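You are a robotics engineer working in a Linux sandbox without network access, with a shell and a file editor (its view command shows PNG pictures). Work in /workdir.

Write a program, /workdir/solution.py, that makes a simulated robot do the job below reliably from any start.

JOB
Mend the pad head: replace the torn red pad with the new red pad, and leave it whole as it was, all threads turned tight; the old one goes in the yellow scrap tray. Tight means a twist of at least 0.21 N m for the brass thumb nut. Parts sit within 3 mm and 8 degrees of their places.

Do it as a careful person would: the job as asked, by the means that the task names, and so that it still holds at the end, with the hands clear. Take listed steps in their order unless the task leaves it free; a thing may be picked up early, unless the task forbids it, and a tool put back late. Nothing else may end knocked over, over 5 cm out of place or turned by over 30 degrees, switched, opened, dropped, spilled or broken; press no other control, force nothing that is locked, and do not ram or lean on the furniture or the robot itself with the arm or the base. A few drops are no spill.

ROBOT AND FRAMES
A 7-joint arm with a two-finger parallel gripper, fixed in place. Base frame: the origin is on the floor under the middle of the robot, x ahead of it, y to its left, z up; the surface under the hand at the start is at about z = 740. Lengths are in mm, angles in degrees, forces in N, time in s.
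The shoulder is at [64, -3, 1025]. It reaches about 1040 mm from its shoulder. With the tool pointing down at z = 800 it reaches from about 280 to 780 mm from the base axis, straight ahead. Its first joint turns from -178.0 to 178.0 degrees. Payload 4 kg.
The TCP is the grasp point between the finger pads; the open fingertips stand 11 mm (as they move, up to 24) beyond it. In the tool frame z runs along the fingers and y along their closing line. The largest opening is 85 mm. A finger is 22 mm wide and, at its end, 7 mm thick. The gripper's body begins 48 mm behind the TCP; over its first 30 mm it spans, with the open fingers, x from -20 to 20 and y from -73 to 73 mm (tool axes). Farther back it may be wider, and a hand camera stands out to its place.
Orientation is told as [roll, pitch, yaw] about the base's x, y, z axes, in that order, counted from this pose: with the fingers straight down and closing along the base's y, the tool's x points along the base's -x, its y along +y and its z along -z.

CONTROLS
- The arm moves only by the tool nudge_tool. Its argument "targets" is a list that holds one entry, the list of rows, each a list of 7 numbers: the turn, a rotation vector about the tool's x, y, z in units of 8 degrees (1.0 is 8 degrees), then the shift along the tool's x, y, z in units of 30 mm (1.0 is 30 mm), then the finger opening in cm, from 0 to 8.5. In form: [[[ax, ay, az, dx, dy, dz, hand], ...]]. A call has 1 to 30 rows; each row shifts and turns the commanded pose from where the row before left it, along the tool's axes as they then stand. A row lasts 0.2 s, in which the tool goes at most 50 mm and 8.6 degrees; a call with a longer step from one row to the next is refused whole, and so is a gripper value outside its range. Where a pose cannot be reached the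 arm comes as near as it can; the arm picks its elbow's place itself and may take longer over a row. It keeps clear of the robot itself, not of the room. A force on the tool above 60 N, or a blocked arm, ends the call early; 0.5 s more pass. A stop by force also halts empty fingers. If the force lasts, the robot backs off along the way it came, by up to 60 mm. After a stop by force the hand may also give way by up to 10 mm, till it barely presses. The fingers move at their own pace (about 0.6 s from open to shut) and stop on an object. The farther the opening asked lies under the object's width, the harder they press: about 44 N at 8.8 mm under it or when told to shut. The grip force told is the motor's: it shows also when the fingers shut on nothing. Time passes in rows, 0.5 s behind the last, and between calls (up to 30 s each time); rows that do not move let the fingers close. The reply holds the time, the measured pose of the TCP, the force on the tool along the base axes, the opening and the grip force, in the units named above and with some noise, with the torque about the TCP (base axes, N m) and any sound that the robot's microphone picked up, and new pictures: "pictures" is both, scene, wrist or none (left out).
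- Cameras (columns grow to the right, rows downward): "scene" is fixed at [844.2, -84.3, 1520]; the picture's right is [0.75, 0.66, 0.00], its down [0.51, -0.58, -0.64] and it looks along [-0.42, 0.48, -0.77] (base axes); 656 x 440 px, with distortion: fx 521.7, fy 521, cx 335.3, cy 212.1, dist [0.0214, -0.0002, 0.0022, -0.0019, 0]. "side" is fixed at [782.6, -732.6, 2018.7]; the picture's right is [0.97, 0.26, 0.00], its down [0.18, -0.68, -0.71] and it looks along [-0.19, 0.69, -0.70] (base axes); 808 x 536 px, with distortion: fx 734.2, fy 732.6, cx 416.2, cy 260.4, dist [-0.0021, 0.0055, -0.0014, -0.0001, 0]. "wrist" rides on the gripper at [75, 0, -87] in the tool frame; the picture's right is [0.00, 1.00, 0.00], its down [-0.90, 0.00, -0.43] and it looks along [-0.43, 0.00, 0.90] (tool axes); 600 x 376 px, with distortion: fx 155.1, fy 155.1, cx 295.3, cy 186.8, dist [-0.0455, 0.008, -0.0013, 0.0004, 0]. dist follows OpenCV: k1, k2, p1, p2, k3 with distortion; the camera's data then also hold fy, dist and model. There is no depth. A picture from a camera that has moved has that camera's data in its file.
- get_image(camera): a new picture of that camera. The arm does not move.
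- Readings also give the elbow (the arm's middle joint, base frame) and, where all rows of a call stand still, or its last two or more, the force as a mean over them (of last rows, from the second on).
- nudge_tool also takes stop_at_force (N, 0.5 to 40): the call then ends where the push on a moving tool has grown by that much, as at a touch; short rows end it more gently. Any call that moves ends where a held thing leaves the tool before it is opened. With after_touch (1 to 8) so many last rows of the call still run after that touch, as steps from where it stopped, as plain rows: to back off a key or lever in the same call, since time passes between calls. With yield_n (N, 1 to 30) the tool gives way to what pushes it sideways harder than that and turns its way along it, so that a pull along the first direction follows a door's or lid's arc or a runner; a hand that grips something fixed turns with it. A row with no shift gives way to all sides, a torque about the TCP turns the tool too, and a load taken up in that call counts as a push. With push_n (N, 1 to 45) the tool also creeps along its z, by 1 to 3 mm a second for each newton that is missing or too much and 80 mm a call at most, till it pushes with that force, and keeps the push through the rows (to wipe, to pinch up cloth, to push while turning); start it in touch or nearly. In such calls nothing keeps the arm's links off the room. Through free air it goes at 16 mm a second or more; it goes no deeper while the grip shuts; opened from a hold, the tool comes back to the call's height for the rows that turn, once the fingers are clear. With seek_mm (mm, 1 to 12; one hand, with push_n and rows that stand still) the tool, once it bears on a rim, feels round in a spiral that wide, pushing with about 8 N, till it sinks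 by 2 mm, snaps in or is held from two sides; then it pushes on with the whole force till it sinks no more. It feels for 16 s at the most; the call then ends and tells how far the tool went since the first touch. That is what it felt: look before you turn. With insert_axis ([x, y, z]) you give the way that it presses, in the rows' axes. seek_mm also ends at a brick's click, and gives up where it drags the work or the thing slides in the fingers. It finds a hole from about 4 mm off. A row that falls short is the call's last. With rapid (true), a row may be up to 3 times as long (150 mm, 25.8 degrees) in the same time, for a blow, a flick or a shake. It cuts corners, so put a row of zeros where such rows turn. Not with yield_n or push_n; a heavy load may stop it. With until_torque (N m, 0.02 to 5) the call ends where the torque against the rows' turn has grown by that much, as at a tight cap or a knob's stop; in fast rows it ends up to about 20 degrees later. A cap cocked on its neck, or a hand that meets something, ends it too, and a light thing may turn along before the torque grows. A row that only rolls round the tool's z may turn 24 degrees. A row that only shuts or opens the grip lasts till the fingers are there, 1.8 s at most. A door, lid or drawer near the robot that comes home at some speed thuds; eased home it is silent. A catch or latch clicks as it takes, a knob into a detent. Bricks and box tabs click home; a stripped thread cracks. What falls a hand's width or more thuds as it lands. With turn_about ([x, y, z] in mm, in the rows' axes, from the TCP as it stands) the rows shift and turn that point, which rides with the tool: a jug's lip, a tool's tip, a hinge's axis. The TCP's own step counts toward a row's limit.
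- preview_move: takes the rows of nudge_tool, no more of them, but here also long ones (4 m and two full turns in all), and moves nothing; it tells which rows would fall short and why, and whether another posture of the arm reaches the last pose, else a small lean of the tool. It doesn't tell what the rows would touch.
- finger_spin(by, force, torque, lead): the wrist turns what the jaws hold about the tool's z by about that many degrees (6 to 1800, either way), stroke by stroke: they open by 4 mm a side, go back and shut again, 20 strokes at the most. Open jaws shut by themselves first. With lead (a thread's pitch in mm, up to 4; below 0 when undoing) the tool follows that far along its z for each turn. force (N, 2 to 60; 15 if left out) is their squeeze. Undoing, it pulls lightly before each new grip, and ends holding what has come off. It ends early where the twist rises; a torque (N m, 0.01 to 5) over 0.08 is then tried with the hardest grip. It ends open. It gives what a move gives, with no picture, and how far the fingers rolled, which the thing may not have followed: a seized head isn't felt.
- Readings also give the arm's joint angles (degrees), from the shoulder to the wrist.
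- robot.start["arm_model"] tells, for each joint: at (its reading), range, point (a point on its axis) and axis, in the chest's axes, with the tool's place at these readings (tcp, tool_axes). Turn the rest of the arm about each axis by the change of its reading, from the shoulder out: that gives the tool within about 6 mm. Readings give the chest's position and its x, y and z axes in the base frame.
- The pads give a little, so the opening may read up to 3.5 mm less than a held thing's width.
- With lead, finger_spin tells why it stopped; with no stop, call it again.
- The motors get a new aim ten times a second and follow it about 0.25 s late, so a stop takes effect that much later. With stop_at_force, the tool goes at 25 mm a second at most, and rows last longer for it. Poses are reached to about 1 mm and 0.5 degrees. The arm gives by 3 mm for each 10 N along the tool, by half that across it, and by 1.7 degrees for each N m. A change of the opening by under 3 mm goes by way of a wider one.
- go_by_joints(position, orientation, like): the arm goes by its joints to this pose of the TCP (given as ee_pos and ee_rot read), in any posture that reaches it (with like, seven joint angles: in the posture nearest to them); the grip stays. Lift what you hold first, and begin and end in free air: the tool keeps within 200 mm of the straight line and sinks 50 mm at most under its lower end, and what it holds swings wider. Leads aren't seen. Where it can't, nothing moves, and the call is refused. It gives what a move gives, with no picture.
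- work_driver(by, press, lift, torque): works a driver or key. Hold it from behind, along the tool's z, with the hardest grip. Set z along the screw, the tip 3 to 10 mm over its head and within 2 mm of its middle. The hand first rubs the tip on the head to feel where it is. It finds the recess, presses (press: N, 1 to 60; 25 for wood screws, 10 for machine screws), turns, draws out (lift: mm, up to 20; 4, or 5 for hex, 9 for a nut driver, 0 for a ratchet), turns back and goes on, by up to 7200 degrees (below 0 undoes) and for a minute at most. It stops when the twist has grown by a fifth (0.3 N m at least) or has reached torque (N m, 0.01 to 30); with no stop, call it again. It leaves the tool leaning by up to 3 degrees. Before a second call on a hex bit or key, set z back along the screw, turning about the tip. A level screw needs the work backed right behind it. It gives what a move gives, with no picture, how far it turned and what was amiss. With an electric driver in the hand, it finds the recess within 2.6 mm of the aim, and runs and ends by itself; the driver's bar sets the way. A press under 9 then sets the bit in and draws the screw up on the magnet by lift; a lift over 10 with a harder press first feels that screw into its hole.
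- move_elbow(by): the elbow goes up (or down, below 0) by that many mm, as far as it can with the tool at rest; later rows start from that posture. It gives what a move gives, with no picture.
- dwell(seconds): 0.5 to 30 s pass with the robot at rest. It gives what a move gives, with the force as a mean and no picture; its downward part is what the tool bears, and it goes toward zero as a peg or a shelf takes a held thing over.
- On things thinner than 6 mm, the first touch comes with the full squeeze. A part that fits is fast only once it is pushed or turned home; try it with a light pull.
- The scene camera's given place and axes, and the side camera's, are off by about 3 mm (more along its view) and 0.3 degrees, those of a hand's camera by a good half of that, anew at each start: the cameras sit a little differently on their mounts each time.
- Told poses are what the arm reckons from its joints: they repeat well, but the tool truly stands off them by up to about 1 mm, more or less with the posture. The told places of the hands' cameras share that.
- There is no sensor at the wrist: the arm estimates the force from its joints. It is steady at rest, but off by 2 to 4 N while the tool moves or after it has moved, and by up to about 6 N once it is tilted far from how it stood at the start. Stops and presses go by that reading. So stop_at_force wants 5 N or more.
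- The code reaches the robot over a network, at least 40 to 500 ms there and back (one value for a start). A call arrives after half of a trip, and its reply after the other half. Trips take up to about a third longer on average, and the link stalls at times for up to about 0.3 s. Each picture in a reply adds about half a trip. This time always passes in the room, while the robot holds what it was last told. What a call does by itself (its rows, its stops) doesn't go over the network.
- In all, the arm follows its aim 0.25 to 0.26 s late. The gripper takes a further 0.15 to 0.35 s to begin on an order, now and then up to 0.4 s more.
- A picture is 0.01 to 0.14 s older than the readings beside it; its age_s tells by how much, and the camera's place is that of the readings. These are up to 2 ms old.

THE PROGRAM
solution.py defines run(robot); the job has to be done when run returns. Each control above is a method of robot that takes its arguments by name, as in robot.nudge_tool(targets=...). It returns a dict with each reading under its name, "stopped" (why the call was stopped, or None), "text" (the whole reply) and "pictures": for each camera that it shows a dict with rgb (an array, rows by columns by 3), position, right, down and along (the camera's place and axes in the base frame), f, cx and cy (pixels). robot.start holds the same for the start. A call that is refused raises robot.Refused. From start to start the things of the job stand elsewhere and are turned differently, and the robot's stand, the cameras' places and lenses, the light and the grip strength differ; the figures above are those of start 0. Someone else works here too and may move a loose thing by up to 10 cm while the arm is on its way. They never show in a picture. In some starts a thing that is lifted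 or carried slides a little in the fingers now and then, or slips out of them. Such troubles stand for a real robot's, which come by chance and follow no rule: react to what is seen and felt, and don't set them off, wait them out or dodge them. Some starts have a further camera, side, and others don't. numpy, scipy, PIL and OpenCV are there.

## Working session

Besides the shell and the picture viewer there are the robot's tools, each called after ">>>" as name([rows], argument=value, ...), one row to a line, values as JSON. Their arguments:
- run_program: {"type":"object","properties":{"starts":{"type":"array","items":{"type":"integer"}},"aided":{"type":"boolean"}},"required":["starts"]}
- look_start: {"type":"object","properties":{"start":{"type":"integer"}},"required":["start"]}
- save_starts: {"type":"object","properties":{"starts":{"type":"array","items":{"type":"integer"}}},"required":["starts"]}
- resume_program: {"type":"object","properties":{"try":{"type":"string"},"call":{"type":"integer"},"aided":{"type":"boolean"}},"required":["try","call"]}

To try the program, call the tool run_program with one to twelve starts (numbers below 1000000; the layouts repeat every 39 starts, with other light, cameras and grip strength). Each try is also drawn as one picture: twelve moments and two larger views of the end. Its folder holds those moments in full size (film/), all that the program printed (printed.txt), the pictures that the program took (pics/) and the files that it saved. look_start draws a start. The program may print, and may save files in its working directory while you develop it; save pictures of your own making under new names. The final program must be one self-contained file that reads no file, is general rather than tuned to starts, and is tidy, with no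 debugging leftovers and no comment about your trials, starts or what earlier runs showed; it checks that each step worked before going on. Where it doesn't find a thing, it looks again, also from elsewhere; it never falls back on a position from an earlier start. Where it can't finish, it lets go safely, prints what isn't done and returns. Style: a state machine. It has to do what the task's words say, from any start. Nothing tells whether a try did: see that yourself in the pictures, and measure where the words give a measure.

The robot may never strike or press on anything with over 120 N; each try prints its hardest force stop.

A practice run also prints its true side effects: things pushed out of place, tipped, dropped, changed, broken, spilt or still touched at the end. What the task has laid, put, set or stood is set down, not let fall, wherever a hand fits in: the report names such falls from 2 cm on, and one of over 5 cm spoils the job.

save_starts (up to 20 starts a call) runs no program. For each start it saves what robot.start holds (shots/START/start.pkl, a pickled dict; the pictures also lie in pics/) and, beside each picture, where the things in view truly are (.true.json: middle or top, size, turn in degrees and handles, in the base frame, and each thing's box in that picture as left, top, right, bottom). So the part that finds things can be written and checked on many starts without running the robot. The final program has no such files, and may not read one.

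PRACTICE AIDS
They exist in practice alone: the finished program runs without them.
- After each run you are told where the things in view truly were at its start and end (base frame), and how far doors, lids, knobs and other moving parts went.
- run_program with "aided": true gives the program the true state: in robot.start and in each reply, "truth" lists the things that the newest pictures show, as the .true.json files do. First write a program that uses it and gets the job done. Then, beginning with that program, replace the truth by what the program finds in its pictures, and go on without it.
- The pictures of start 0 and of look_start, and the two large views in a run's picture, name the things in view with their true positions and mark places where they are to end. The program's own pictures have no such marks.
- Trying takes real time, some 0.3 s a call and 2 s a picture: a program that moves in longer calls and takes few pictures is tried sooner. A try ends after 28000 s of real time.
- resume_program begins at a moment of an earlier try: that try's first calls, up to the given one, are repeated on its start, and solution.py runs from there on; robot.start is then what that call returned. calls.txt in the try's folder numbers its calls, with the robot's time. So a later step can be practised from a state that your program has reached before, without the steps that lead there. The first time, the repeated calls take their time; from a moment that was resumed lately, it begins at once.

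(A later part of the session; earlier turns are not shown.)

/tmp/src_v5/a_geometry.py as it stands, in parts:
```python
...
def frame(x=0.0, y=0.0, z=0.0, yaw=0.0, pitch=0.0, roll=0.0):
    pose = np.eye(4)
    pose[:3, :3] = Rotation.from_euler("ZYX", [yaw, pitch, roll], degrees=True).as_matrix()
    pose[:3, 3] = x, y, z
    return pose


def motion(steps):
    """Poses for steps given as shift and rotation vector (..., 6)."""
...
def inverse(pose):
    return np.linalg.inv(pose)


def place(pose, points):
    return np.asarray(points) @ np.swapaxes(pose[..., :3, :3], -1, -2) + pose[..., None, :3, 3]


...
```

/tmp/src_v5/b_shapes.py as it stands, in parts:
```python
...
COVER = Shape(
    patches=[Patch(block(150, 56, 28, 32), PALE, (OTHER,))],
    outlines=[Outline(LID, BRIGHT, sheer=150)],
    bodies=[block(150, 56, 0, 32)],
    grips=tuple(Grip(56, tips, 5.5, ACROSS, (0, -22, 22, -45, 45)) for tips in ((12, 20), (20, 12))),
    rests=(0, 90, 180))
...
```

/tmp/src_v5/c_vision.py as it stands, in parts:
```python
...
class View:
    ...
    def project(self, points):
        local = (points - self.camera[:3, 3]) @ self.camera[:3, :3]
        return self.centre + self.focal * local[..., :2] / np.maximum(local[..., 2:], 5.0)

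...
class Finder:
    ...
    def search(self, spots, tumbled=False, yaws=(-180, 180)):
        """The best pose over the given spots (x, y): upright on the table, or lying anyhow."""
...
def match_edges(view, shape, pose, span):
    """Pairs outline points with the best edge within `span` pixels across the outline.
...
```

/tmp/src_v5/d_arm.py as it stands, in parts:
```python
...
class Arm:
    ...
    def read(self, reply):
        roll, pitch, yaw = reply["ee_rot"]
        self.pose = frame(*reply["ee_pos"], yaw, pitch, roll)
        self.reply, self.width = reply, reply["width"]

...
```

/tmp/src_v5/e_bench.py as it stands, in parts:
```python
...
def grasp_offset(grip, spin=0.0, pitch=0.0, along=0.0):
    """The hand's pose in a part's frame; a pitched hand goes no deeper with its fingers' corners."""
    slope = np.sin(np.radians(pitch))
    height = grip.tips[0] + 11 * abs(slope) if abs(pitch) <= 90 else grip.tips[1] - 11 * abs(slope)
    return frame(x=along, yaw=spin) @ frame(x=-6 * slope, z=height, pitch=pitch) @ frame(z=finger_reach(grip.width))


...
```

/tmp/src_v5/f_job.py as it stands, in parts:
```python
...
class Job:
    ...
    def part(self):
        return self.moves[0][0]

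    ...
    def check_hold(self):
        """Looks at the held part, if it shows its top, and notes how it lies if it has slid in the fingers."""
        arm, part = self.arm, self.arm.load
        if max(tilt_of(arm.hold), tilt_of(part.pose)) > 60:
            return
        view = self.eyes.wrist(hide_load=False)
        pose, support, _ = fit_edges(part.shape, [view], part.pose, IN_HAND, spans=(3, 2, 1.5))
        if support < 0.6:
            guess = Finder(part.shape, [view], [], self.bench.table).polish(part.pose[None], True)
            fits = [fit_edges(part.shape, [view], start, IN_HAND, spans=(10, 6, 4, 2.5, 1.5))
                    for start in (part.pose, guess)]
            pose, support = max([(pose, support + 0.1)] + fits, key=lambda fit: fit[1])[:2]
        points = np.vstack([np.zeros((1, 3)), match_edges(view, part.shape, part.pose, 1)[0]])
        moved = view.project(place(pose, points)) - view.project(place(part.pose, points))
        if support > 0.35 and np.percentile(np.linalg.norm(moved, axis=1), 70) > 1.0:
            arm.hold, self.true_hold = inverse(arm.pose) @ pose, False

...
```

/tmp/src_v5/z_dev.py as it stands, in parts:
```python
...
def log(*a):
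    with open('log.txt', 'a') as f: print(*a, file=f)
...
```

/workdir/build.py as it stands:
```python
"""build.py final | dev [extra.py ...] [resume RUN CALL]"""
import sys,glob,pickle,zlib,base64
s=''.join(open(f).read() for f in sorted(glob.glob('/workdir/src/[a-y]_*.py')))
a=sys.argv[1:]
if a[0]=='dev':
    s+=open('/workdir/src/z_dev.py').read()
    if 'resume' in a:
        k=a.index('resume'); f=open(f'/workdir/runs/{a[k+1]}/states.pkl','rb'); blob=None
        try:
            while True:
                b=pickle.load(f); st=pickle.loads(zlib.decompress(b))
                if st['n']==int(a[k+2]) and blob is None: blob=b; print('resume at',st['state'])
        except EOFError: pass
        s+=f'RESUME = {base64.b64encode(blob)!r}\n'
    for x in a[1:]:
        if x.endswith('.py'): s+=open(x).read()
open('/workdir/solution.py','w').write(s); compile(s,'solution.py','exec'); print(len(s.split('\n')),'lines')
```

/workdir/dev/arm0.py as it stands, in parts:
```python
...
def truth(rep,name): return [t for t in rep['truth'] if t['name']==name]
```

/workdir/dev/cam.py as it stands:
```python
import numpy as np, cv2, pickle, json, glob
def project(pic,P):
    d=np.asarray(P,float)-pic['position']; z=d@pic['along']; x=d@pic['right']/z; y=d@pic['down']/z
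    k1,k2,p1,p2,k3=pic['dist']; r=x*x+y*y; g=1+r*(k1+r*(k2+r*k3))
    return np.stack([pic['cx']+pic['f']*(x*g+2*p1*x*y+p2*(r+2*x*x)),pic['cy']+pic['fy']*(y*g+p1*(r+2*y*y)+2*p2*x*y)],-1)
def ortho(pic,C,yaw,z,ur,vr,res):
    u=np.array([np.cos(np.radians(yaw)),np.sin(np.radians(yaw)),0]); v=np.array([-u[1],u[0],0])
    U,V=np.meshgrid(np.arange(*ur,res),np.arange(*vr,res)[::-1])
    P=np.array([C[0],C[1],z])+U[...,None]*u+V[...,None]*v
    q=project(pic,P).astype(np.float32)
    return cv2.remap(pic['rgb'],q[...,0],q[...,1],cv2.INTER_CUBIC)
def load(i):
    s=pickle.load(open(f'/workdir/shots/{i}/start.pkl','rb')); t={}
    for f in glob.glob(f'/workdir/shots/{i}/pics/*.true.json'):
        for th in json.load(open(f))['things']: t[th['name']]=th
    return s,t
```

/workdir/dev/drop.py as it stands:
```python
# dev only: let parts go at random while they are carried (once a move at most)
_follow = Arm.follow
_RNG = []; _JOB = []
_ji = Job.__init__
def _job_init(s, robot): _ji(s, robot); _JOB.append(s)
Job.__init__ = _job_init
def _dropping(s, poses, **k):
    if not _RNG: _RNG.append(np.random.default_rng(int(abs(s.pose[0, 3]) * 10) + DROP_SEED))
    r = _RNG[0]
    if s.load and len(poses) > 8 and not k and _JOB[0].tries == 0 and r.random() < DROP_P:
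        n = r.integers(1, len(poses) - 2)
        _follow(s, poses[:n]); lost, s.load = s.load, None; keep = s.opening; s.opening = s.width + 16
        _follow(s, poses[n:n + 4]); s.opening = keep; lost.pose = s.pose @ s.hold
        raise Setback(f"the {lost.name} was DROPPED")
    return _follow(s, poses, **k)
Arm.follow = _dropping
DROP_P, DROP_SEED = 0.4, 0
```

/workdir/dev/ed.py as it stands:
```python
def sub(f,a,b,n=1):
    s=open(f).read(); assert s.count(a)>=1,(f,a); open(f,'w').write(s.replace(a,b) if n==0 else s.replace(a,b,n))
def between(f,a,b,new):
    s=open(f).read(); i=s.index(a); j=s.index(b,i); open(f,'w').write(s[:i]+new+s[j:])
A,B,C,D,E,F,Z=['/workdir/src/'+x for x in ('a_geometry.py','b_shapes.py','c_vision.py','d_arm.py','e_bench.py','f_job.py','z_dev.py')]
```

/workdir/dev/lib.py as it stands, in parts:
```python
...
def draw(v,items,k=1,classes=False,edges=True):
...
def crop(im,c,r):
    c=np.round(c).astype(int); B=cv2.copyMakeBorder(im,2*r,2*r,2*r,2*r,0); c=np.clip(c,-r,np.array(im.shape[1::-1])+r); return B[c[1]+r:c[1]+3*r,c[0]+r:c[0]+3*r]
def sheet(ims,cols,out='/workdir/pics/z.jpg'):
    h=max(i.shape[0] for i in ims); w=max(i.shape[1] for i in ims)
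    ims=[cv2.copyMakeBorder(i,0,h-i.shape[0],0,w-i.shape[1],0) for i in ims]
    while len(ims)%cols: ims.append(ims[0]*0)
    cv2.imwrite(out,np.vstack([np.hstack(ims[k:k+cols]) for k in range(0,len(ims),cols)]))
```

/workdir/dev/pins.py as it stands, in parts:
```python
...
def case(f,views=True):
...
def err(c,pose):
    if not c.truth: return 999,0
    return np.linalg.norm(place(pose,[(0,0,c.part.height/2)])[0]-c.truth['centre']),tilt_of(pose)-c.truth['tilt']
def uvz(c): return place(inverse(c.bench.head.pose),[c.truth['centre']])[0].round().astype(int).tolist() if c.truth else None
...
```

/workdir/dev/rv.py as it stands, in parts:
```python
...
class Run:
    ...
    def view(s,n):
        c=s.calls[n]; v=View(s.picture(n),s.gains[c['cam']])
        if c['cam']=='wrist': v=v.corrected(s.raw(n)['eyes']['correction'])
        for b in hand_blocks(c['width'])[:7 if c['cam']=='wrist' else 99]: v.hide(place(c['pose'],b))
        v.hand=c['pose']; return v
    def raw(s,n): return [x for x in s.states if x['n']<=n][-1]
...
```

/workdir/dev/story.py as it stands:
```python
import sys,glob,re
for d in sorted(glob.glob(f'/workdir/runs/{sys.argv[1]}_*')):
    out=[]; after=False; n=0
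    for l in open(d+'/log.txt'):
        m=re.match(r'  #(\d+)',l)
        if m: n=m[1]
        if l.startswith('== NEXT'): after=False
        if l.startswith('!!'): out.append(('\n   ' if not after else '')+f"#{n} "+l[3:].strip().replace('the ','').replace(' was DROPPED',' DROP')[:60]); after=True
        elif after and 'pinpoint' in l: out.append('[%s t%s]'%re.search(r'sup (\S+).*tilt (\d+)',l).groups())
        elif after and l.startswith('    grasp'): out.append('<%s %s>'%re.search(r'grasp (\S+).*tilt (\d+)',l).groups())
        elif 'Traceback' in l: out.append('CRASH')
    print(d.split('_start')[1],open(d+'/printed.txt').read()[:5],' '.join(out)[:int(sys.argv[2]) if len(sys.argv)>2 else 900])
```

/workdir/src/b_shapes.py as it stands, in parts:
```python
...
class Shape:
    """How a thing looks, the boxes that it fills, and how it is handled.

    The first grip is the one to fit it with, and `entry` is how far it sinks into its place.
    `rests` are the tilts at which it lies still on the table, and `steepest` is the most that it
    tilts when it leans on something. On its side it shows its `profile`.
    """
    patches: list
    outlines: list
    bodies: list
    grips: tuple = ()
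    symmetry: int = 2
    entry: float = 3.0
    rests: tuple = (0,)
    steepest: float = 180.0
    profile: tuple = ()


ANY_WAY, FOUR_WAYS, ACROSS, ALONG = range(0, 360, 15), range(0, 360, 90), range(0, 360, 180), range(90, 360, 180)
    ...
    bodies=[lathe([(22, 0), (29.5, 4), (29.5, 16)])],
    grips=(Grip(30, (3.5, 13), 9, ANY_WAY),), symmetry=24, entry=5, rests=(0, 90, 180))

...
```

```bash
cd /workdir; export OMP_NUM_THREADS=1; sed -n '31,60p' dev/lib.py | grep -A4 "^def "; cat > /tmp/t.py <<'EOF'
exec(open('/workdir/dev/rv.py').read())
ims=[]
for run,a,b in (('018_start125',434,436),('018_start122',524,528)):
    R=Run(run); hold=R.raw(a)['arm']['hold']
    for n in (a,b):
        v=R.view(n); ims.append(draw(v,[(COVER,v.hand@hold)],2)[:, 330:860])
cv2.imwrite('/workdir/pics/z.jpg',np.hstack(ims))
EOF
python3 /tmp/t.py
```

```text
def crop(im,c,r):
    c=np.round(c).astype(int); B=cv2.copyMakeBorder(im,2*r,2*r,2*r,2*r,0); c=np.clip(c,-r,np.array(im.shape[1::-1])+r); return B[c[1]+r:c[1]+3*r,c[0]+r:c[0]+3*r]
def sheet(ims,cols,out='/workdir/pics/z.jpg'):
    h=max(i.shape[0] for i in ims); w=max(i.shape[1] for i in ims)
    ims=[cv2.copyMakeBorder(i,0,h-i.shape[0],0,w-i.shape[1],0) for i in ims]
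    while len(ims)%cols: ims.append(ims[0]*0)
    cv2.imwrite(out,np.vstack([np.hstack(ims[k:k+cols]) for k in range(0,len(ims),cols)]))
```

View /workdir/pics/z.jpg

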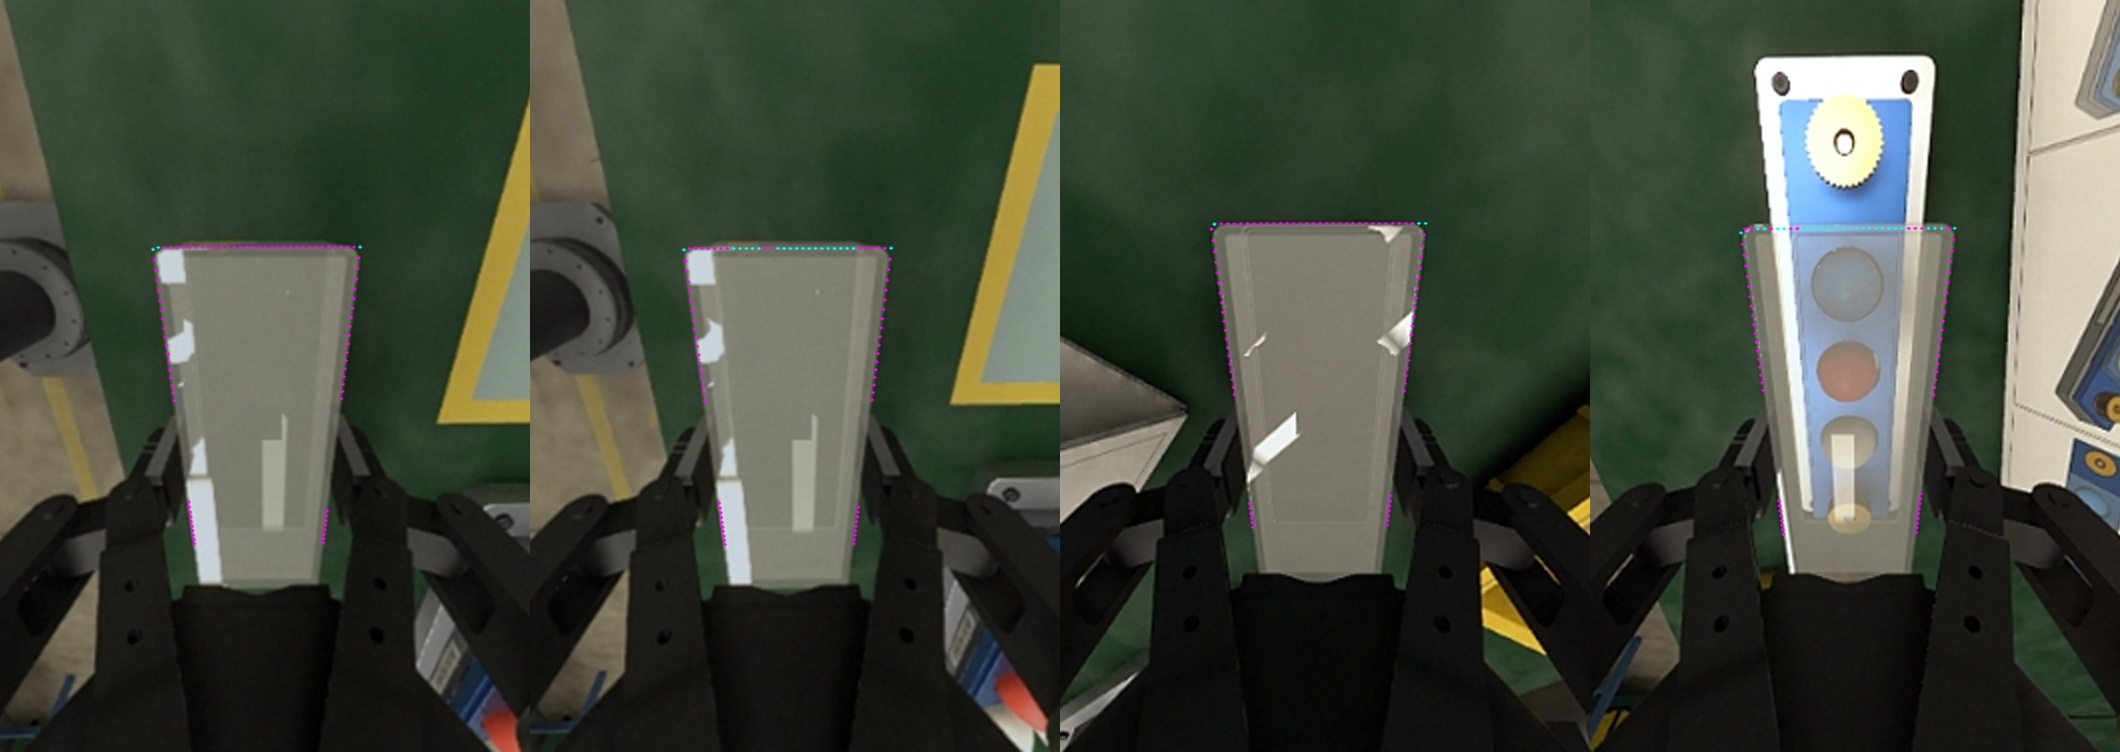

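```bash
cd /workdir; export OMP_NUM_THREADS=1; cat > /tmp/t.py <<'EOF'
exec(open('/workdir/dev/rv.py').read())
out=[]
for f in sorted(glob.glob('/workdir/runs/01[78]_start*')):
    R=Run(f.split('/')[-1]); n=0
    for l in open(f+'/log.txt'):
        m=re.match(r"  #(\d+) .*'wrist'",l)
        if m: n=int(m[1])
        m=re.search(r'SLID dust cover \[(.*)\]',l)
        if m:
            st=np.array(m[1].split(),float); v=R.view(n); P=v.hand@inverse(grasp_offset(COVER.grips[0]))
            pts=np.vstack([np.zeros((1,3)),match_edges(v,COVER,P,1)[0]])
            Q=P@motion(st); d=np.clip(st[0],-1.8,1.8)
            px=np.percentile(np.linalg.norm(v.project(place(Q@frame(x=-d),pts))-v.project(place(P,pts)),axis=1),70)
            mm=np.linalg.norm(place(Q,pts)-place(P,pts),axis=1).max()
            out.append((-st[2],px,mm))
out=np.array(sorted(out)); real=out[:,0]>1.5
print(len(out),real.sum())
for k,t in((1,1.0),(1,1.2),(2,1.5),(2,1.7),(2,2.0)): print(k,t,'false',(out[~real,k]>t).sum(),'missed',out[real&(out[:,k]<=t),0])
EOF
python3 /tmp/t.py
```

```text
97 15
1 1.0 false 33 missed []
1 1.2 false 26 missed []
2 1.5 false 17 missed []
2 1.7 false 11 missed []
2 2.0 false 5 missed []
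```

```bash
cd /workdir; export OMP_NUM_THREADS=1; cat > /tmp/e.py <<'EOF'
exec(open('/workdir/dev/ed.py').read())
sub(B,'''    tilts when it leans on something. On its side it shows its `profile`.
''','''    tilts when it leans on something. On its side it shows its `profile`. Edges that lie close
    together can make it seem shifted by up to `blur`.
''')
sub(B,'''    profile: tuple = ()
''','''    profile: tuple = ()
    blur: float = 0.0
''')
sub(B,"symmetry=24, entry=5, rests=(0, 90, 180))","symmetry=24, entry=5, rests=(0, 90, 180), blur=1.2)")
sub(B,"    rests=(0, 90, 180))","    rests=(0, 90, 180), blur=1.9)")
between(F,"        moved = view.project(place(pose, points))","            arm.hold, self.true_hold = inverse",'''        before, after = place(part.pose, points), place(pose, points)
        pixels = np.percentile(np.linalg.norm(view.project(after) - view.project(before), axis=1), 70)
        if support > 0.35 and pixels > 1 and np.linalg.norm(after - before, axis=1).max() > part.shape.blur:
''')
EOF
python3 /tmp/e.py; sed -i 's/DROP_P, DROP_SEED = 0.4, 0/DROP_P, DROP_SEED = 0.4, 7/' dev/drop.py; python3 build.py dev dev/drop.py
```

```text
1690 lines
```

>>> run_program(starts=[3,5,8,10,11,14,20,22,26,31,33,36], aided=true)

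```text
start 3: the program ran to its end; ended at 2150 s after 642 calls; force stops 0; side effects: none; picture: runs/019_start3/film.png
truly, at the start (base frame, mm): blue printing pad middle [468.0, 465.0, 783.0], turned -45.0 degrees; new red pad middle [324.0, 672.0, 761.0], turned 96.0 degrees; white printing pad middle [536.0, 398.0, 783.0], turned -45.0 degrees; clamp plate middle [502.0, 432.0, 777.0], turned -45.0 degrees; dust cover middle [502.0, 432.0, 796.0], turned -45.0 degrees; brass thumb nut middle [428.0, 506.0, 788.0], turned -45.0 degrees; brass thumb nut middle [576.0, 357.0, 788.0], turned -45.0 degrees; torn red pad middle [502.0, 432.0, 783.0], turned -45.0 degrees; yellow scrap tray top [674.0, 226.0, 744.0], turned -51.0 degrees; scrap tray middle [674.0, 226.0, 760.0], turned -51.0 degrees; pad head middle [502.0, 432.0, 771.0], turned -45.0 degrees; leaflet middle [696.0, 620.0, 873.0], turned -36.0 degrees
truly, at the end (base frame, mm): blue printing pad middle [467.0, 466.0, 783.0], turned -45.0 degrees; new red pad middle [324.0, 672.0, 761.0], turned 96.0 degrees; white printing pad middle [536.0, 398.0, 783.0], turned -45.0 degrees; clamp plate middle [490.0, 420.0, 792.0], turned -43.0 degrees; dust cover middle [240.0, 495.0, 756.0], turned -45.0 degrees; brass thumb nut middle [495.0, 566.0, 748.0], turned 18.0 degrees; brass thumb nut middle [622.0, 438.0, 748.0], turned 32.0 degrees; torn red pad middle [502.0, 432.0, 783.0], turned -45.0 degrees; yellow scrap tray top [674.0, 226.0, 744.0], turned -51.0 degrees; pad head middle [502.0, 432.0, 771.0], turned -45.0 degrees; scrap tray middle [674.0, 226.0, 760.0], turned -51.0 degrees; leaflet middle [696.0, 620.0, 873.0], turned -36.0 degrees
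Stopped, because the hand finds no room to take the clamp plate. Not done: clamp plate not taken off; torn pad not put in the tray; new pad not fitted; clamp plate not fitted; thumb nut not fitted; thumb nut not fitted; dust cover not fitted
PARK#137 PICK#191 PICK#248 PICK#302 PICK#359 PICK#413 PICK#475 PICK#532 LOCATE#586 PICK#640

start 5: the program ran to its end; ended at 1551 s after 599 calls; force stops 0; side effects: none; picture: runs/019_start5/film.png
truly, at the start (base frame, mm): blue printing pad middle [433.0, 359.0, 783.0], turned -45.0 degrees; new red pad middle [283.0, 378.0, 761.0], turned 98.0 degrees; white printing pad middle [501.0, 292.0, 783.0], turned -45.0 degrees; clamp plate middle [467.0, 325.0, 777.0], turned -45.0 degrees; dust cover middle [467.0, 325.0, 796.0], turned -45.0 degrees; brass thumb nut middle [392.0, 400.0, 788.0], turned -45.0 degrees; brass thumb nut middle [541.0, 251.0, 788.0], turned -45.0 degrees; torn red pad middle [467.0, 325.0, 783.0], turned -45.0 degrees; yellow scrap tray top [658.0, 80.0, 744.0], turned -35.0 degrees; pad head middle [467.0, 325.0, 771.0], turned -45.0 degrees
truly, at the end (base frame, mm): blue printing pad middle [433.0, 360.0, 783.0], turned -45.0 degrees; new red pad middle [467.0, 326.0, 783.0], turned 45.0 degrees; white printing pad middle [501.0, 292.0, 783.0], turned -45.0 degrees; clamp plate middle [458.0, 304.0, 789.0], turned -49.0 degrees; dust cover middle [156.0, 424.0, 756.0], turned -45.0 degrees; brass thumb nut middle [249.0, 303.0, 748.0], turned 115.0 degrees; brass thumb nut middle [630.0, 219.0, 748.0], turned 48.0 degrees; torn red pad middle [662.0, 80.0, 765.0], turned -44.0 degrees; yellow scrap tray top [658.0, 80.0, 744.0], turned -35.0 degrees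; pad head middle [467.0, 326.0, 771.0], turned -45.0 degrees; leaflet middle [592.0, 485.0, 873.0], turned -36.0 degrees; scrap tray middle [658.0, 80.0, 760.0], turned -35.0 degrees
Stopped, because the fingers didn't close on the clamp plate. Not done: clamp plate not fitted; thumb nut not fitted; thumb nut not fitted; dust cover not fitted
PARK#41 PARK#101 PARK#180 FIT#302 PICK#319 PICK#335 PICK#351 PICK#405 PICK#443 PICK#459 PICK#490 PICK#506 PICK#537 PICK#567 PICK#597

start 8: the program ran to its end; ended at 1211 s after 504 calls; force stops 0; side effects: none; picture: runs/019_start8/film.png
truly, at the start (base frame, mm): blue printing pad middle [539.0, 465.0, 783.0], turned -45.0 degrees; new red pad middle [454.0, 402.0, 761.0], turned 100.0 degrees; white printing pad middle [607.0, 398.0, 783.0], turned -45.0 degrees; clamp plate middle [573.0, 432.0, 777.0], turned -45.0 degrees; dust cover middle [573.0, 432.0, 796.0], turned -45.0 degrees; brass thumb nut middle [498.0, 506.0, 788.0], turned -45.0 degrees; brass thumb nut middle [647.0, 357.0, 788.0], turned -45.0 degrees; torn red pad middle [573.0, 432.0, 783.0], turned -45.0 degrees; yellow scrap tray top [777.0, 228.0, 744.0], turned -59.0 degrees; pad head middle [573.0, 432.0, 771.0], turned -45.0 degrees
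truly, at the end (base frame, mm): blue printing pad middle [538.0, 466.0, 783.0], turned -45.0 degrees; new red pad middle [573.0, 432.0, 783.0], turned 135.0 degrees; white printing pad middle [607.0, 398.0, 783.0], turned -45.0 degrees; clamp plate middle [573.0, 432.0, 777.0], turned -45.0 degrees; dust cover middle [573.0, 432.0, 796.0], turned -45.0 degrees; brass thumb nut middle [498.0, 506.0, 788.0], turned -102.0 degrees; brass thumb nut middle [647.0, 358.0, 788.0], turned 44.0 degrees; torn red pad middle [779.0, 224.0, 765.0], turned -13.0 degrees; yellow scrap tray top [777.0, 228.0, 744.0], turned -59.0 degrees; pad head middle [572.0, 432.0, 771.0], turned -45.0 degrees; scrap tray middle [777.0, 228.0, 760.0], turned -59.0 degrees; leaflet middle [753.0, 595.0, 873.0], turned -63.0 degrees
Done: the new pad is in, both nuts are tight, the cover is on, the torn pad is in the tray.
FIT#196 FIT#303 FIT#384

start 10: the program ran to its end; ended at 1166 s after 458 calls; force stops 0; side effects: none; picture: runs/019_start10/film.png
truly, at the start (base frame, mm): blue printing pad middle [539.0, 395.0, 783.0], turned -45.0 degrees; new red pad middle [430.0, 594.0, 761.0], turned -21.0 degrees; white printing pad middle [607.0, 327.0, 783.0], turned -45.0 degrees; clamp plate middle [573.0, 361.0, 777.0], turned -45.0 degrees; dust cover middle [573.0, 361.0, 796.0], turned -45.0 degrees; brass thumb nut middle [498.0, 435.0, 788.0], turned -45.0 degrees; brass thumb nut middle [647.0, 287.0, 788.0], turned -45.0 degrees; torn red pad middle [573.0, 361.0, 783.0], turned -45.0 degrees; yellow scrap tray top [704.0, 91.0, 744.0], turned -26.0 degrees; scrap tray middle [704.0, 91.0, 760.0], turned -26.0 degrees
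truly, at the end (base frame, mm): blue printing pad middle [538.0, 395.0, 783.0], turned -45.0 degrees; new red pad middle [555.0, 526.0, 757.0], turned 53.0 degrees; white printing pad middle [606.0, 327.0, 783.0], turned -45.0 degrees; clamp plate middle [496.0, 284.0, 746.0], turned -45.0 degrees; dust cover middle [318.0, 432.0, 756.0], turned -45.0 degrees; brass thumb nut middle [248.0, 543.0, 748.0], turned 30.0 degrees; brass thumb nut middle [714.0, 232.0, 748.0], turned 47.0 degrees; torn red pad middle [708.0, 90.0, 765.0], turned -75.0 degrees; yellow scrap tray top [704.0, 91.0, 744.0], turned -26.0 degrees; pad head middle [572.0, 361.0, 771.0], turned -45.0 degrees; scrap tray middle [704.0, 91.0, 760.0], turned -26.0 degrees; leaflet middle [726.0, 511.0, 873.0], turned -47.0 degrees
Stopped, because the hand finds no room to take the new pad. Not done: new pad not fitted; clamp plate not fitted; thumb nut not fitted; thumb nut not fitted; dust cover not fitted
PARK#140 SCRAP#190 PARK#233 FIT#334 PICK#352 PICK#363 PICK#373 PICK#384 PICK#394 PICK#404 PICK#415 PICK#425 PICK#436 PICK#446 PICK#456

start 11: the program ran to its end; ended at 1143 s after 446 calls; force stops 0; side effects: none; picture: runs/019_start11/film.png
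truly, at the start (base frame, mm): blue printing pad middle [503.0, 430.0, 783.0], turned -45.0 degrees; new red pad middle [603.0, 455.0, 761.0], turned 142.0 degrees; white printing pad middle [571.0, 362.0, 783.0], turned -45.0 degrees; clamp plate middle [537.0, 396.0, 777.0], turned -45.0 degrees; dust cover middle [537.0, 396.0, 796.0], turned -45.0 degrees; brass thumb nut middle [463.0, 470.0, 788.0], turned -45.0 degrees; brass thumb nut middle [612.0, 322.0, 788.0], turned -45.0 degrees; torn red pad middle [537.0, 396.0, 783.0], turned -45.0 degrees; yellow scrap tray top [661.0, 145.0, 744.0], turned -58.0 degrees; pad head middle [537.0, 396.0, 771.0], turned -45.0 degrees
truly, at the end (base frame, mm): blue printing pad middle [504.0, 430.0, 783.0], turned -45.0 degrees; new red pad middle [538.0, 396.0, 783.0], turned -135.0 degrees; white printing pad middle [571.0, 362.0, 783.0], turned -45.0 degrees; clamp plate middle [538.0, 396.0, 777.0], turned -45.0 degrees; dust cover middle [538.0, 396.0, 796.0], turned -45.0 degrees; brass thumb nut middle [463.0, 471.0, 788.0], turned -22.0 degrees; brass thumb nut middle [612.0, 322.0, 788.0], turned 40.0 degrees; torn red pad middle [662.0, 146.0, 765.0], turned -60.0 degrees; yellow scrap tray top [661.0, 145.0, 744.0], turned -58.0 degrees; pad head middle [538.0, 396.0, 771.0], turned -45.0 degrees; scrap tray middle [661.0, 145.0, 760.0], turned -58.0 degrees; leaflet middle [627.0, 641.0, 873.0], turned -48.0 degrees
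Done: the new pad is in, both nuts are tight, the cover is on, the torn pad is in the tray.
FIT#283

start 14: the program ran to its end; ended at 1552 s after 603 calls; force stops 0; side effects: none; picture: runs/019_start14/film.png
truly, at the start (base frame, mm): blue printing pad middle [327.0, 536.0, 783.0], turned -45.0 degrees; new red pad middle [354.0, 670.0, 761.0], turned -91.0 degrees; white printing pad middle [395.0, 468.0, 783.0], turned -45.0 degrees; clamp plate middle [361.0, 502.0, 777.0], turned -45.0 degrees; dust cover middle [361.0, 502.0, 796.0], turned -45.0 degrees; brass thumb nut middle [286.0, 576.0, 788.0], turned -45.0 degrees; brass thumb nut middle [435.0, 428.0, 788.0], turned -45.0 degrees; torn red pad middle [361.0, 502.0, 783.0], turned -45.0 degrees; yellow scrap tray top [622.0, 362.0, 744.0], turned -60.0 degrees; pad head middle [361.0, 502.0, 771.0], turned -45.0 degrees
truly, at the end (base frame, mm): blue printing pad middle [327.0, 536.0, 783.0], turned -45.0 degrees; new red pad middle [360.0, 502.0, 783.0], turned -135.0 degrees; white printing pad middle [394.0, 468.0, 783.0], turned -45.0 degrees; clamp plate middle [361.0, 502.0, 777.0], turned -45.0 degrees; dust cover middle [361.0, 502.0, 796.0], turned -45.0 degrees; brass thumb nut middle [286.0, 576.0, 788.0], turned -35.0 degrees; brass thumb nut middle [435.0, 428.0, 788.0], turned 19.0 degrees; torn red pad middle [623.0, 357.0, 765.0], turned -45.0 degrees; yellow scrap tray top [622.0, 362.0, 744.0], turned -60.0 degrees; pad head middle [361.0, 502.0, 771.0], turned -45.0 degrees; scrap tray middle [622.0, 362.0, 760.0], turned -60.0 degrees
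Done: the new pad is in, both nuts are tight, the cover is on, the torn pad is in the tray.
PARK#40 PARK#140 PARK#188 PARK#270 FIT#354 FIT#426

start 20: the program ran to its end; ended at 2369 s after 984 calls; force stops 0; side effects: none; picture: runs/019_start20/film.png
truly, at the start (base frame, mm): blue printing pad middle [468.0, 536.0, 783.0], turned -45.0 degrees; new red pad middle [403.0, 693.0, 761.0], turned -100.0 degrees; white printing pad middle [536.0, 468.0, 783.0], turned -45.0 degrees; clamp plate middle [502.0, 502.0, 777.0], turned -45.0 degrees; dust cover middle [502.0, 502.0, 796.0], turned -45.0 degrees; brass thumb nut middle [428.0, 576.0, 788.0], turned -45.0 degrees; brass thumb nut middle [576.0, 428.0, 788.0], turned -45.0 degrees; torn red pad middle [502.0, 502.0, 783.0], turned -45.0 degrees; yellow scrap tray top [695.0, 267.0, 744.0], turned -56.0 degrees; pad head middle [502.0, 502.0, 771.0], turned -45.0 degrees; scrap tray middle [695.0, 267.0, 760.0], turned -56.0 degrees
truly, at the end (base frame, mm): blue printing pad middle [468.0, 536.0, 783.0], turned -45.0 degrees; new red pad middle [502.0, 502.0, 783.0], turned -45.0 degrees; white printing pad middle [536.0, 469.0, 783.0], turned -45.0 degrees; clamp plate middle [501.0, 503.0, 777.0], turned -45.0 degrees; dust cover middle [502.0, 502.0, 796.0], turned -45.0 degrees; brass thumb nut middle [427.0, 577.0, 788.0], turned -85.0 degrees; brass thumb nut middle [576.0, 428.0, 788.0], turned 111.0 degrees; torn red pad middle [693.0, 265.0, 765.0], turned -45.0 degrees; yellow scrap tray top [695.0, 267.0, 744.0], turned -56.0 degrees; pad head middle [502.0, 502.0, 771.0], turned -45.0 degrees; scrap tray middle [695.0, 267.0, 760.0], turned -56.0 degrees
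Done: the new pad is in, both nuts are tight, the cover is on, the torn pad is in the tray.
PARK#40 PARK#101 PARK#161 PARK#218 PARK#300 PICK#368 PICK#386 PICK#403 PICK#471 PICK#501 FIT#627 FIT#713 FIT#790 FIT#871

start 22: the program ran to its end; ended at 1538 s after 623 calls; force stops 0; side effects: none; picture: runs/019_start22/film.png
truly, at the start (base frame, mm): blue printing pad middle [503.0, 430.0, 783.0], turned -45.0 degrees; new red pad middle [434.0, 656.0, 761.0], turned -159.0 degrees; white printing pad middle [571.0, 362.0, 783.0], turned -45.0 degrees; clamp plate middle [537.0, 396.0, 777.0], turned -45.0 degrees; dust cover middle [537.0, 396.0, 796.0], turned -45.0 degrees; brass thumb nut middle [463.0, 470.0, 788.0], turned -45.0 degrees; brass thumb nut middle [612.0, 322.0, 788.0], turned -45.0 degrees; torn red pad middle [537.0, 396.0, 783.0], turned -45.0 degrees; yellow scrap tray top [789.0, 221.0, 744.0], turned -22.0 degrees; pad head middle [537.0, 396.0, 771.0], turned -45.0 degrees
truly, at the end (base frame, mm): blue printing pad middle [503.0, 430.0, 783.0], turned -45.0 degrees; new red pad middle [537.0, 396.0, 783.0], turned -136.0 degrees; white printing pad middle [571.0, 362.0, 783.0], turned -45.0 degrees; clamp plate middle [537.0, 396.0, 777.0], turned -45.0 degrees; dust cover middle [538.0, 396.0, 796.0], turned -45.0 degrees; brass thumb nut middle [463.0, 471.0, 788.0], turned -20.0 degrees; brass thumb nut middle [611.0, 322.0, 788.0], turned 35.0 degrees; torn red pad middle [788.0, 217.0, 765.0], turned 46.0 degrees; yellow scrap tray top [789.0, 221.0, 744.0], turned -22.0 degrees; pad head middle [537.0, 396.0, 771.0], turned -45.0 degrees; scrap tray middle [789.0, 221.0, 760.0], turned -22.0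 degrees
Done: the new pad is in, both nuts are tight, the cover is on, the torn pad is in the tray.
PARK#40 SCRAP#188 PARK#245 PARK#274 FIT#379 FIT#513

start 26: the program ran to its end; ended at 1412 s after 630 calls; force stops 0; side effects: none; picture: runs/019_start26/film.png
truly, at the start (base frame, mm): blue printing pad middle [433.0, 572.0, 783.0], turned -45.0 degrees; new red pad middle [249.0, 675.0, 761.0], turned -90.0 degrees; white printing pad middle [500.0, 504.0, 783.0], turned -45.0 degrees; clamp plate middle [466.0, 538.0, 777.0], turned -45.0 degrees; dust cover middle [466.0, 538.0, 796.0], turned -45.0 degrees; brass thumb nut middle [392.0, 612.0, 788.0], turned -45.0 degrees; brass thumb nut middle [541.0, 463.0, 788.0], turned -45.0 degrees; torn red pad middle [466.0, 538.0, 783.0], turned -45.0 degrees; yellow scrap tray top [711.0, 447.0, 744.0], turned -36.0 degrees
truly, at the end (base frame, mm): blue printing pad middle [432.0, 572.0, 783.0], turned -45.0 degrees; new red pad middle [466.0, 538.0, 783.0], turned -135.0 degrees; white printing pad middle [500.0, 504.0, 783.0], turned -45.0 degrees; clamp plate middle [466.0, 537.0, 777.0], turned -45.0 degrees; dust cover middle [466.0, 537.0, 796.0], turned -45.0 degrees; brass thumb nut middle [392.0, 612.0, 788.0], turned -44.0 degrees; brass thumb nut middle [540.0, 463.0, 788.0], turned -103.0 degrees; torn red pad middle [712.0, 441.0, 765.0], turned 57.0 degrees; yellow scrap tray top [711.0, 447.0, 744.0], turned -36.0 degrees; pad head middle [466.0, 538.0, 771.0], turned -45.0 degrees; leaflet middle [516.0, 796.0, 873.0], turned -27.0 degrees; scrap tray middle [711.0, 447.0, 760.0], turned -36.0 degrees
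Done: the new pad is in, both nuts are tight, the cover is on, the torn pad is in the tray.
PARK#40 PARK#101 PARK#181 SCRAP#231 PARK#289 FIT#427 FIT#584

start 31: the program ran to its end; ended at 1329 s after 581 calls; force stops 0; side effects: none; picture: runs/019_start31/film.png
truly, at the start (base frame, mm): blue printing pad middle [503.0, 501.0, 783.0], turned -45.0 degrees; new red pad middle [327.0, 761.0, 761.0], turned -171.0 degrees; white printing pad middle [571.0, 433.0, 783.0], turned -45.0 degrees; clamp plate middle [537.0, 467.0, 777.0], turned -45.0 degrees; dust cover middle [537.0, 467.0, 796.0], turned -45.0 degrees; brass thumb nut middle [463.0, 541.0, 788.0], turned -45.0 degrees; brass thumb nut middle [612.0, 392.0, 788.0], turned -45.0 degrees; torn red pad middle [537.0, 467.0, 783.0], turned -45.0 degrees; yellow scrap tray top [669.0, 272.0, 744.0], turned -55.0 degrees
truly, at the end (base frame, mm): blue printing pad middle [504.0, 500.0, 783.0], turned -45.0 degrees; new red pad middle [538.0, 466.0, 783.0], turned 45.0 degrees; white printing pad middle [572.0, 433.0, 783.0], turned -45.0 degrees; clamp plate middle [538.0, 466.0, 777.0], turned -45.0 degrees; dust cover middle [538.0, 466.0, 796.0], turned -45.0 degrees; brass thumb nut middle [464.0, 541.0, 788.0], turned -29.0 degrees; brass thumb nut middle [612.0, 392.0, 788.0], turned 17.0 degrees; torn red pad middle [673.0, 254.0, 765.0], turned -18.0 degrees; yellow scrap tray top [669.0, 272.0, 744.0], turned -55.0 degrees; pad head middle [538.0, 467.0, 771.0], turned -45.0 degrees; scrap tray middle [669.0, 272.0, 760.0], turned -55.0 degrees; leaflet middle [711.0, 665.0, 873.0], turned -30.0 degrees
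solution.py:1335: UserWarning: Gimbal lock detected. Setting third angle to zero since it is not possible to uniquely determine all angles.
  grasp = bench.best_grasp(part, 6 * max(self.tries - 2 * bench.lies_flat(part.pose), 0))
Done: the new pad is in, both nuts are tight, the cover is on, the torn pad is in the tray.
SCRAP#162 PARK#264 FIT#470

start 33: the program ran to its end; ended at 1547 s after 564 calls; force stops 0; side effects: none; picture: runs/019_start33/film.png
truly, at the start (base frame, mm): blue printing pad middle [433.0, 572.0, 783.0], turned -45.0 degrees; new red pad middle [334.0, 730.0, 761.0], turned 172.0 degrees; white printing pad middle [500.0, 504.0, 783.0], turned -45.0 degrees; clamp plate middle [466.0, 538.0, 777.0], turned -45.0 degrees; dust cover middle [466.0, 538.0, 796.0], turned -45.0 degrees; brass thumb nut middle [392.0, 612.0, 788.0], turned -45.0 degrees; brass thumb nut middle [541.0, 463.0, 788.0], turned -45.0 degrees; torn red pad middle [466.0, 538.0, 783.0], turned -45.0 degrees; yellow scrap tray top [547.0, 294.0, 744.0], turned -53.0 degrees; scrap tray middle [547.0, 294.0, 760.0], turned -53.0 degrees; pad head middle [466.0, 538.0, 771.0], turned -45.0 degrees
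truly, at the end (base frame, mm): blue printing pad middle [433.0, 571.0, 783.0], turned -45.0 degrees; new red pad middle [467.0, 537.0, 783.0], turned -44.0 degrees; white printing pad middle [500.0, 503.0, 783.0], turned -45.0 degrees; clamp plate middle [466.0, 537.0, 777.0], turned -45.0 degrees; dust cover middle [466.0, 537.0, 796.0], turned -45.0 degrees; brass thumb nut middle [392.0, 611.0, 788.0], turned -35.0 degrees; brass thumb nut middle [541.0, 463.0, 788.0], turned 36.0 degrees; torn red pad middle [551.0, 289.0, 765.0], turned -45.0 degrees; yellow scrap tray top [547.0, 294.0, 744.0], turned -53.0 degrees; pad head middle [466.0, 537.0, 771.0], turned -45.0 degrees; scrap tray middle [547.0, 294.0, 760.0], turned -53.0 degrees; leaflet middle [705.0, 659.0, 873.0], turned -26.0 degrees
Done: the new pad is in, both nuts are tight, the cover is on, the torn pad is in the tray.
PARK#78 SCRAP#187 FIT#237 PARK#270 FIT#344 LIFT#363

start 36: the program ran to its end; ended at 1533 s after 703 calls; force stops 0; side effects: none; picture: runs/019_start36/film.png
truly, at the start (base frame, mm): blue printing pad middle [433.0, 359.0, 783.0], turned -45.0 degrees; new red pad middle [219.0, 339.0, 761.0], turned 111.0 degrees; white printing pad middle [501.0, 292.0, 783.0], turned -45.0 degrees; clamp plate middle [467.0, 325.0, 777.0], turned -45.0 degrees; dust cover middle [467.0, 325.0, 796.0], turned -45.0 degrees; brass thumb nut middle [392.0, 400.0, 788.0], turned -45.0 degrees; brass thumb nut middle [541.0, 251.0, 788.0], turned -45.0 degrees; torn red pad middle [467.0, 325.0, 783.0], turned -45.0 degrees; yellow scrap tray top [652.0, 105.0, 744.0], turned -75.0 degrees; pad head middle [467.0, 325.0, 771.0], turned -45.0 degrees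; leaflet middle [554.0, 555.0, 873.0], turned -30.0 degrees; scrap tray middle [652.0, 105.0, 760.0], turned -75.0 degrees
truly, at the end (base frame, mm): blue printing pad middle [433.0, 359.0, 783.0], turned -45.0 degrees; new red pad middle [467.0, 325.0, 783.0], turned 135.0 degrees; white printing pad middle [500.0, 291.0, 783.0], turned -45.0 degrees; clamp plate middle [467.0, 325.0, 777.0], turned -45.0 degrees; dust cover middle [467.0, 325.0, 796.0], turned -45.0 degrees; brass thumb nut middle [392.0, 399.0, 788.0], turned -35.0 degrees; brass thumb nut middle [541.0, 251.0, 788.0], turned -138.0 degrees; torn red pad middle [654.0, 104.0, 765.0], turned 150.0 degrees; yellow scrap tray top [652.0, 105.0, 744.0], turned -75.0 degrees; pad head middle [467.0, 325.0, 771.0], turned -45.0 degrees; scrap tray middle [652.0, 105.0, 760.0], turned -75.0 degrees; leaflet middle [554.0, 555.0, 873.0], turned -30.0 degrees
Done: the new pad is in, both nuts are tight, the cover is on, the torn pad is in the tray.
PARK#40 PARK#181 PARK#221 SCRAP#272 FIT#358 FIT#492
```

```bash
cd /workdir; export OMP_NUM_THREADS=1; python3 dev/story.py 019 620 | grep -A1 -E "^(3|5|10|20) " | cut -c1-700; cat dev/pins.py | head -30; for s in 3 5; do grep "T clamp plate" runs/019_start$s/log.txt | tail -4; done; grep "T new red" runs/019_start10/log.txt | tail -2
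```

```text
10 Stopp 
   #140 PARK: clamp plate slipped out of fingers [0.86 t0] <w56 0> 
--
20 Done: 
   #40 PARK: dust cover DROP [1.51 t0] <w56 0> 
--
3 Stopp 
   #137 PARK: clamp plate DROP [0.48 t65] [0.33 t65] [0.19 t45] [0.19 t64] [0.75 t63] #191 PICK: hand finds no room to take clamp plate [0.61 t59] [0.41 t54] [0.22 t0] [0.20 t0] [0.56 t62] #248 PICK: hand finds no room to take clamp plate [0.68 t67] [0.21 t65] [0.11 t3] [0.23 t62] [0.75 t62] #302 PICK: hand finds no room to take clamp plate [0.72 t60] [0.27 t65] [0.69 t61] [0.50 t69] [0.70 t64] #359 PICK: hand finds no room to take clamp plate [0.74 t62] [0.17 t70] [0.22 t69] [0.24 t68] [0.14 t66] #413 PICK: hand finds no room to take clamp plate [0.74 t62] [0.21 t50] [0.71 t59] [0.75 t62] [0.27 t69] [0.18 t0] #
--
5 Stopp 
   #41 PARK: dust cover DROP [1.52 t0] <w56 0> 
exec(open('/workdir/dev/lib.py').read())
import zlib
SH=dict(PAD=PAD,NUT=NUT,PLATE=PLATE,COVER=COVER,HEAD=HEAD,TRAY=TRAY,LEAFLET=LEAFLET,FIXTURE=FIXTURE)
NAMES={'thumb nut':'brass thumb nut','torn pad':'torn red pad','new pad':'new red pad','clamp plate':'clamp plate','dust cover':'dust cover'}
class R: pass
def case(f,views=True):
    d=pickle.loads(zlib.decompress(open(f,'rb').read())); s=d['state']; i=int(f.split('start')[1].split('/')[0])
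    r=R(); r.start=load(i%39)[0]; r.Refused=KeyError; j=Job(r); b=j.bench
    j.arm.reply=dict(j.arm.reply); j.arm.reply['joint angles']=[0]*6+[90]
    for t in s['things']:
        th=b.add(t['name'],SH[t['shape'][1]],t['pose']); th.seat,th.spot=t['seat'],t['spot']
    b.table,b.room,b.head=s['bench']['table'],s['bench']['room'],b.things[0]; j.tray=b.things[1]; b.head.shape=FIXTURE
    part=b.things[s['job']['moves'][1][0][1][0][1]]; j.moves=[(part,State[s['job']['moves'][1][0][1][1][1]])]
    V=[]
    for p in d['views'] if views else []:
        v=View(p['picture'],p['gains']); v.camera=p['camera']; v.hidden=p['hidden']; v.classes[v.hidden>0]=UNSEEN; V.append(v)
    T=[t for t in d['truth'] if t['name']==NAMES[part.name]]
    if part.shape is NUT:
        o=[t for t in b.things if t.shape is NUT and t is not part][0]; T=[t for t in T if np.linalg.norm(o.pose[:2,3]-t['centre'][:2])>12]
    c=R(); c.job,c.bench,c.part,c.views,c.near,c.truth,c.pose,c.support=j,b,part,V,d['near'],T[0] if T else None,d['pose'],d['support']
    c.tag=f.split('runs/')[1].replace('_start','/').replace('/pin','#')[:-4]
    return c
def err(c,pose):
    if not c.truth: return 999,0
    return np.linalg.norm(place(pose,[(0,0,c.part.height/2)])[0]-c.truth['centre']),tilt_of(pose)-c.truth['tilt']
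def uvz(c): return place(inverse(c.bench.head.pose),[c.truth['centre']])[0].round().astype(int).tolist() if c.truth else None
def files(pat):
    out=[];last=None
    for f in sorted(glob.glob(f'/workdir/runs/{pat}/pin*.pkl')):
        c=case(f,False); k=(c.tag.split('#')[0],c.part.name,str(c.truth and c.truth['centre']),round(np.linalg.norm((c.near-c.pose)[:2,3])/90))
      T clamp plate [502.0, 432.0, 813.0] yaw -45.0 tilt 0 z [807.0, 819.0]
      T clamp plate [501.0, 431.0, 834.0] yaw -45.0 tilt 0 z [828.0, 840.0]
      T clamp plate [490.0, 420.0, 792.0] yaw -43.0 tilt 58 z [765.0, 820.0]
== RETREAT clamp plate call 640 t 2130.6 cpu 808
      T clamp plate [456.0, 300.0, 783.0] yaw -45.0 tilt 62 z [754.0, 811.0]
== RETREAT clamp plate call 597 t 1545.2 cpu 389
      T clamp plate [459.0, 303.0, 803.0] yaw -45.0 tilt 62 z [775.0, 831.0]
      T clamp plate [458.0, 304.0, 789.0] yaw -49.0 tilt 60 z [754.0, 825.0]
      T new red pad [511.0, 460.0, 835.0] yaw -35.0 tilt 0 z [814.0, 857.0]
      T new red pad [555.0, 526.0, 757.0] yaw 53.0 tilt 106 z [731.0, 783.0]
```

```bash
cd /workdir; export OMP_NUM_THREADS=1; cat > /tmp/t.py <<'EOF'
exec(open('/workdir/dev/pins.py').read())
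ims=[]
for s,n in ((3,137),(5,302),(10,334),(20,300)):
    fs=[f for f in sorted(glob.glob(f'/workdir/runs/019_start{s}/pin*.pkl')) if int(f[-8:-4])>n]
    for k,f in enumerate(fs[:6]):
        c=case(f,k==0); print(c.tag,c.part.name,uvz(c),c.truth and c.truth['tilt'],round(c.support,2),np.round(err(c,c.pose),1),end=' | ')
        if k==0:
            for v in c.views[::3]:
                ims.append(crop(draw(v,[(c.part.shape,c.pose)],1.5),1.5*v.project(np.array(c.truth['centre'])),215))
    print()
sheet(ims,4)
EOF
python3 /tmp/t.py
```

```text
019/3#0147 clamp plate [1, -17, 51] 58 0.48 [61.9  7.2] | 019/3#0161 clamp plate [1, -17, 51] 58 0.33 [23.8  7.2] | 019/3#0169 clamp plate [1, -17, 51] 58 0.19 [132.5 -12.9] | 019/3#0183 clamp plate [1, -17, 51] 58 0.19 [71.8  6.3] | 019/3#0191 clamp plate [1, -17, 51] 58 0.75 [2.2 4.6] | 019/3#0202 clamp plate [1, -17, 51] 58 0.61 [2.  1.3] | 
019/5#0312 clamp plate [4, -30, 40] 57 0.97 [ 0.5 -0.4] | 019/5#0329 clamp plate [6, -27, 41] 62 0.84 [ 0.7 -0.2] | 019/5#0345 clamp plate [5, -26, 41] 63 0.88 [1.9 1.1] | 019/5#0361 clamp plate [6, -26, 41] 63 0.57 [ 1.3 -1.9] | 019/5#0376 clamp plate [6, -26, 41] 63 0.76 [2.5 0.8] | 019/5#0384 clamp plate [6, -26, 41] 63 0.18 [ 38.9 -59.3] | 
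019/10#0344 new pad [-130, 105, 16] 106 1.14 [1.  0.3] | 019/10#0352 new pad [-130, 105, 16] 106 1.0 [0.8 0.1] | 019/10#0363 new pad [-130, 105, 16] 106 1.11 [0.7 0.1] | 019/10#0373 new pad [-130, 105, 16] 106 1.04 [0.8 0.3] | 019/10#0384 new pad [-130, 105, 16] 106 1.09 [0.8 0. ] | 019/10#0394 new pad [-130, 105, 16] 106 0.99 [1.  0.1] | 
019/20#0310 new pad [-211, 73, 17] 106 0.85 [1.2 0.6] | 019/20#0318 new pad [-211, 73, 17] 106 0.73 [1.3 0.2] | 019/20#0332 new pad [-211, 73, 17] 106 0.76 [ 1.2 -0.1] | 019/20#0340 new pad [-211, 73, 17] 106 0.33 [225.6  -2.7] | 019/20#0354 new pad [-211, 73, 17] 106 0.29 [455.  -30.7] | 019/20#0362 new pad [-211, 73, 17] 106 0.76 [ 1.3 -0.2] | 
```

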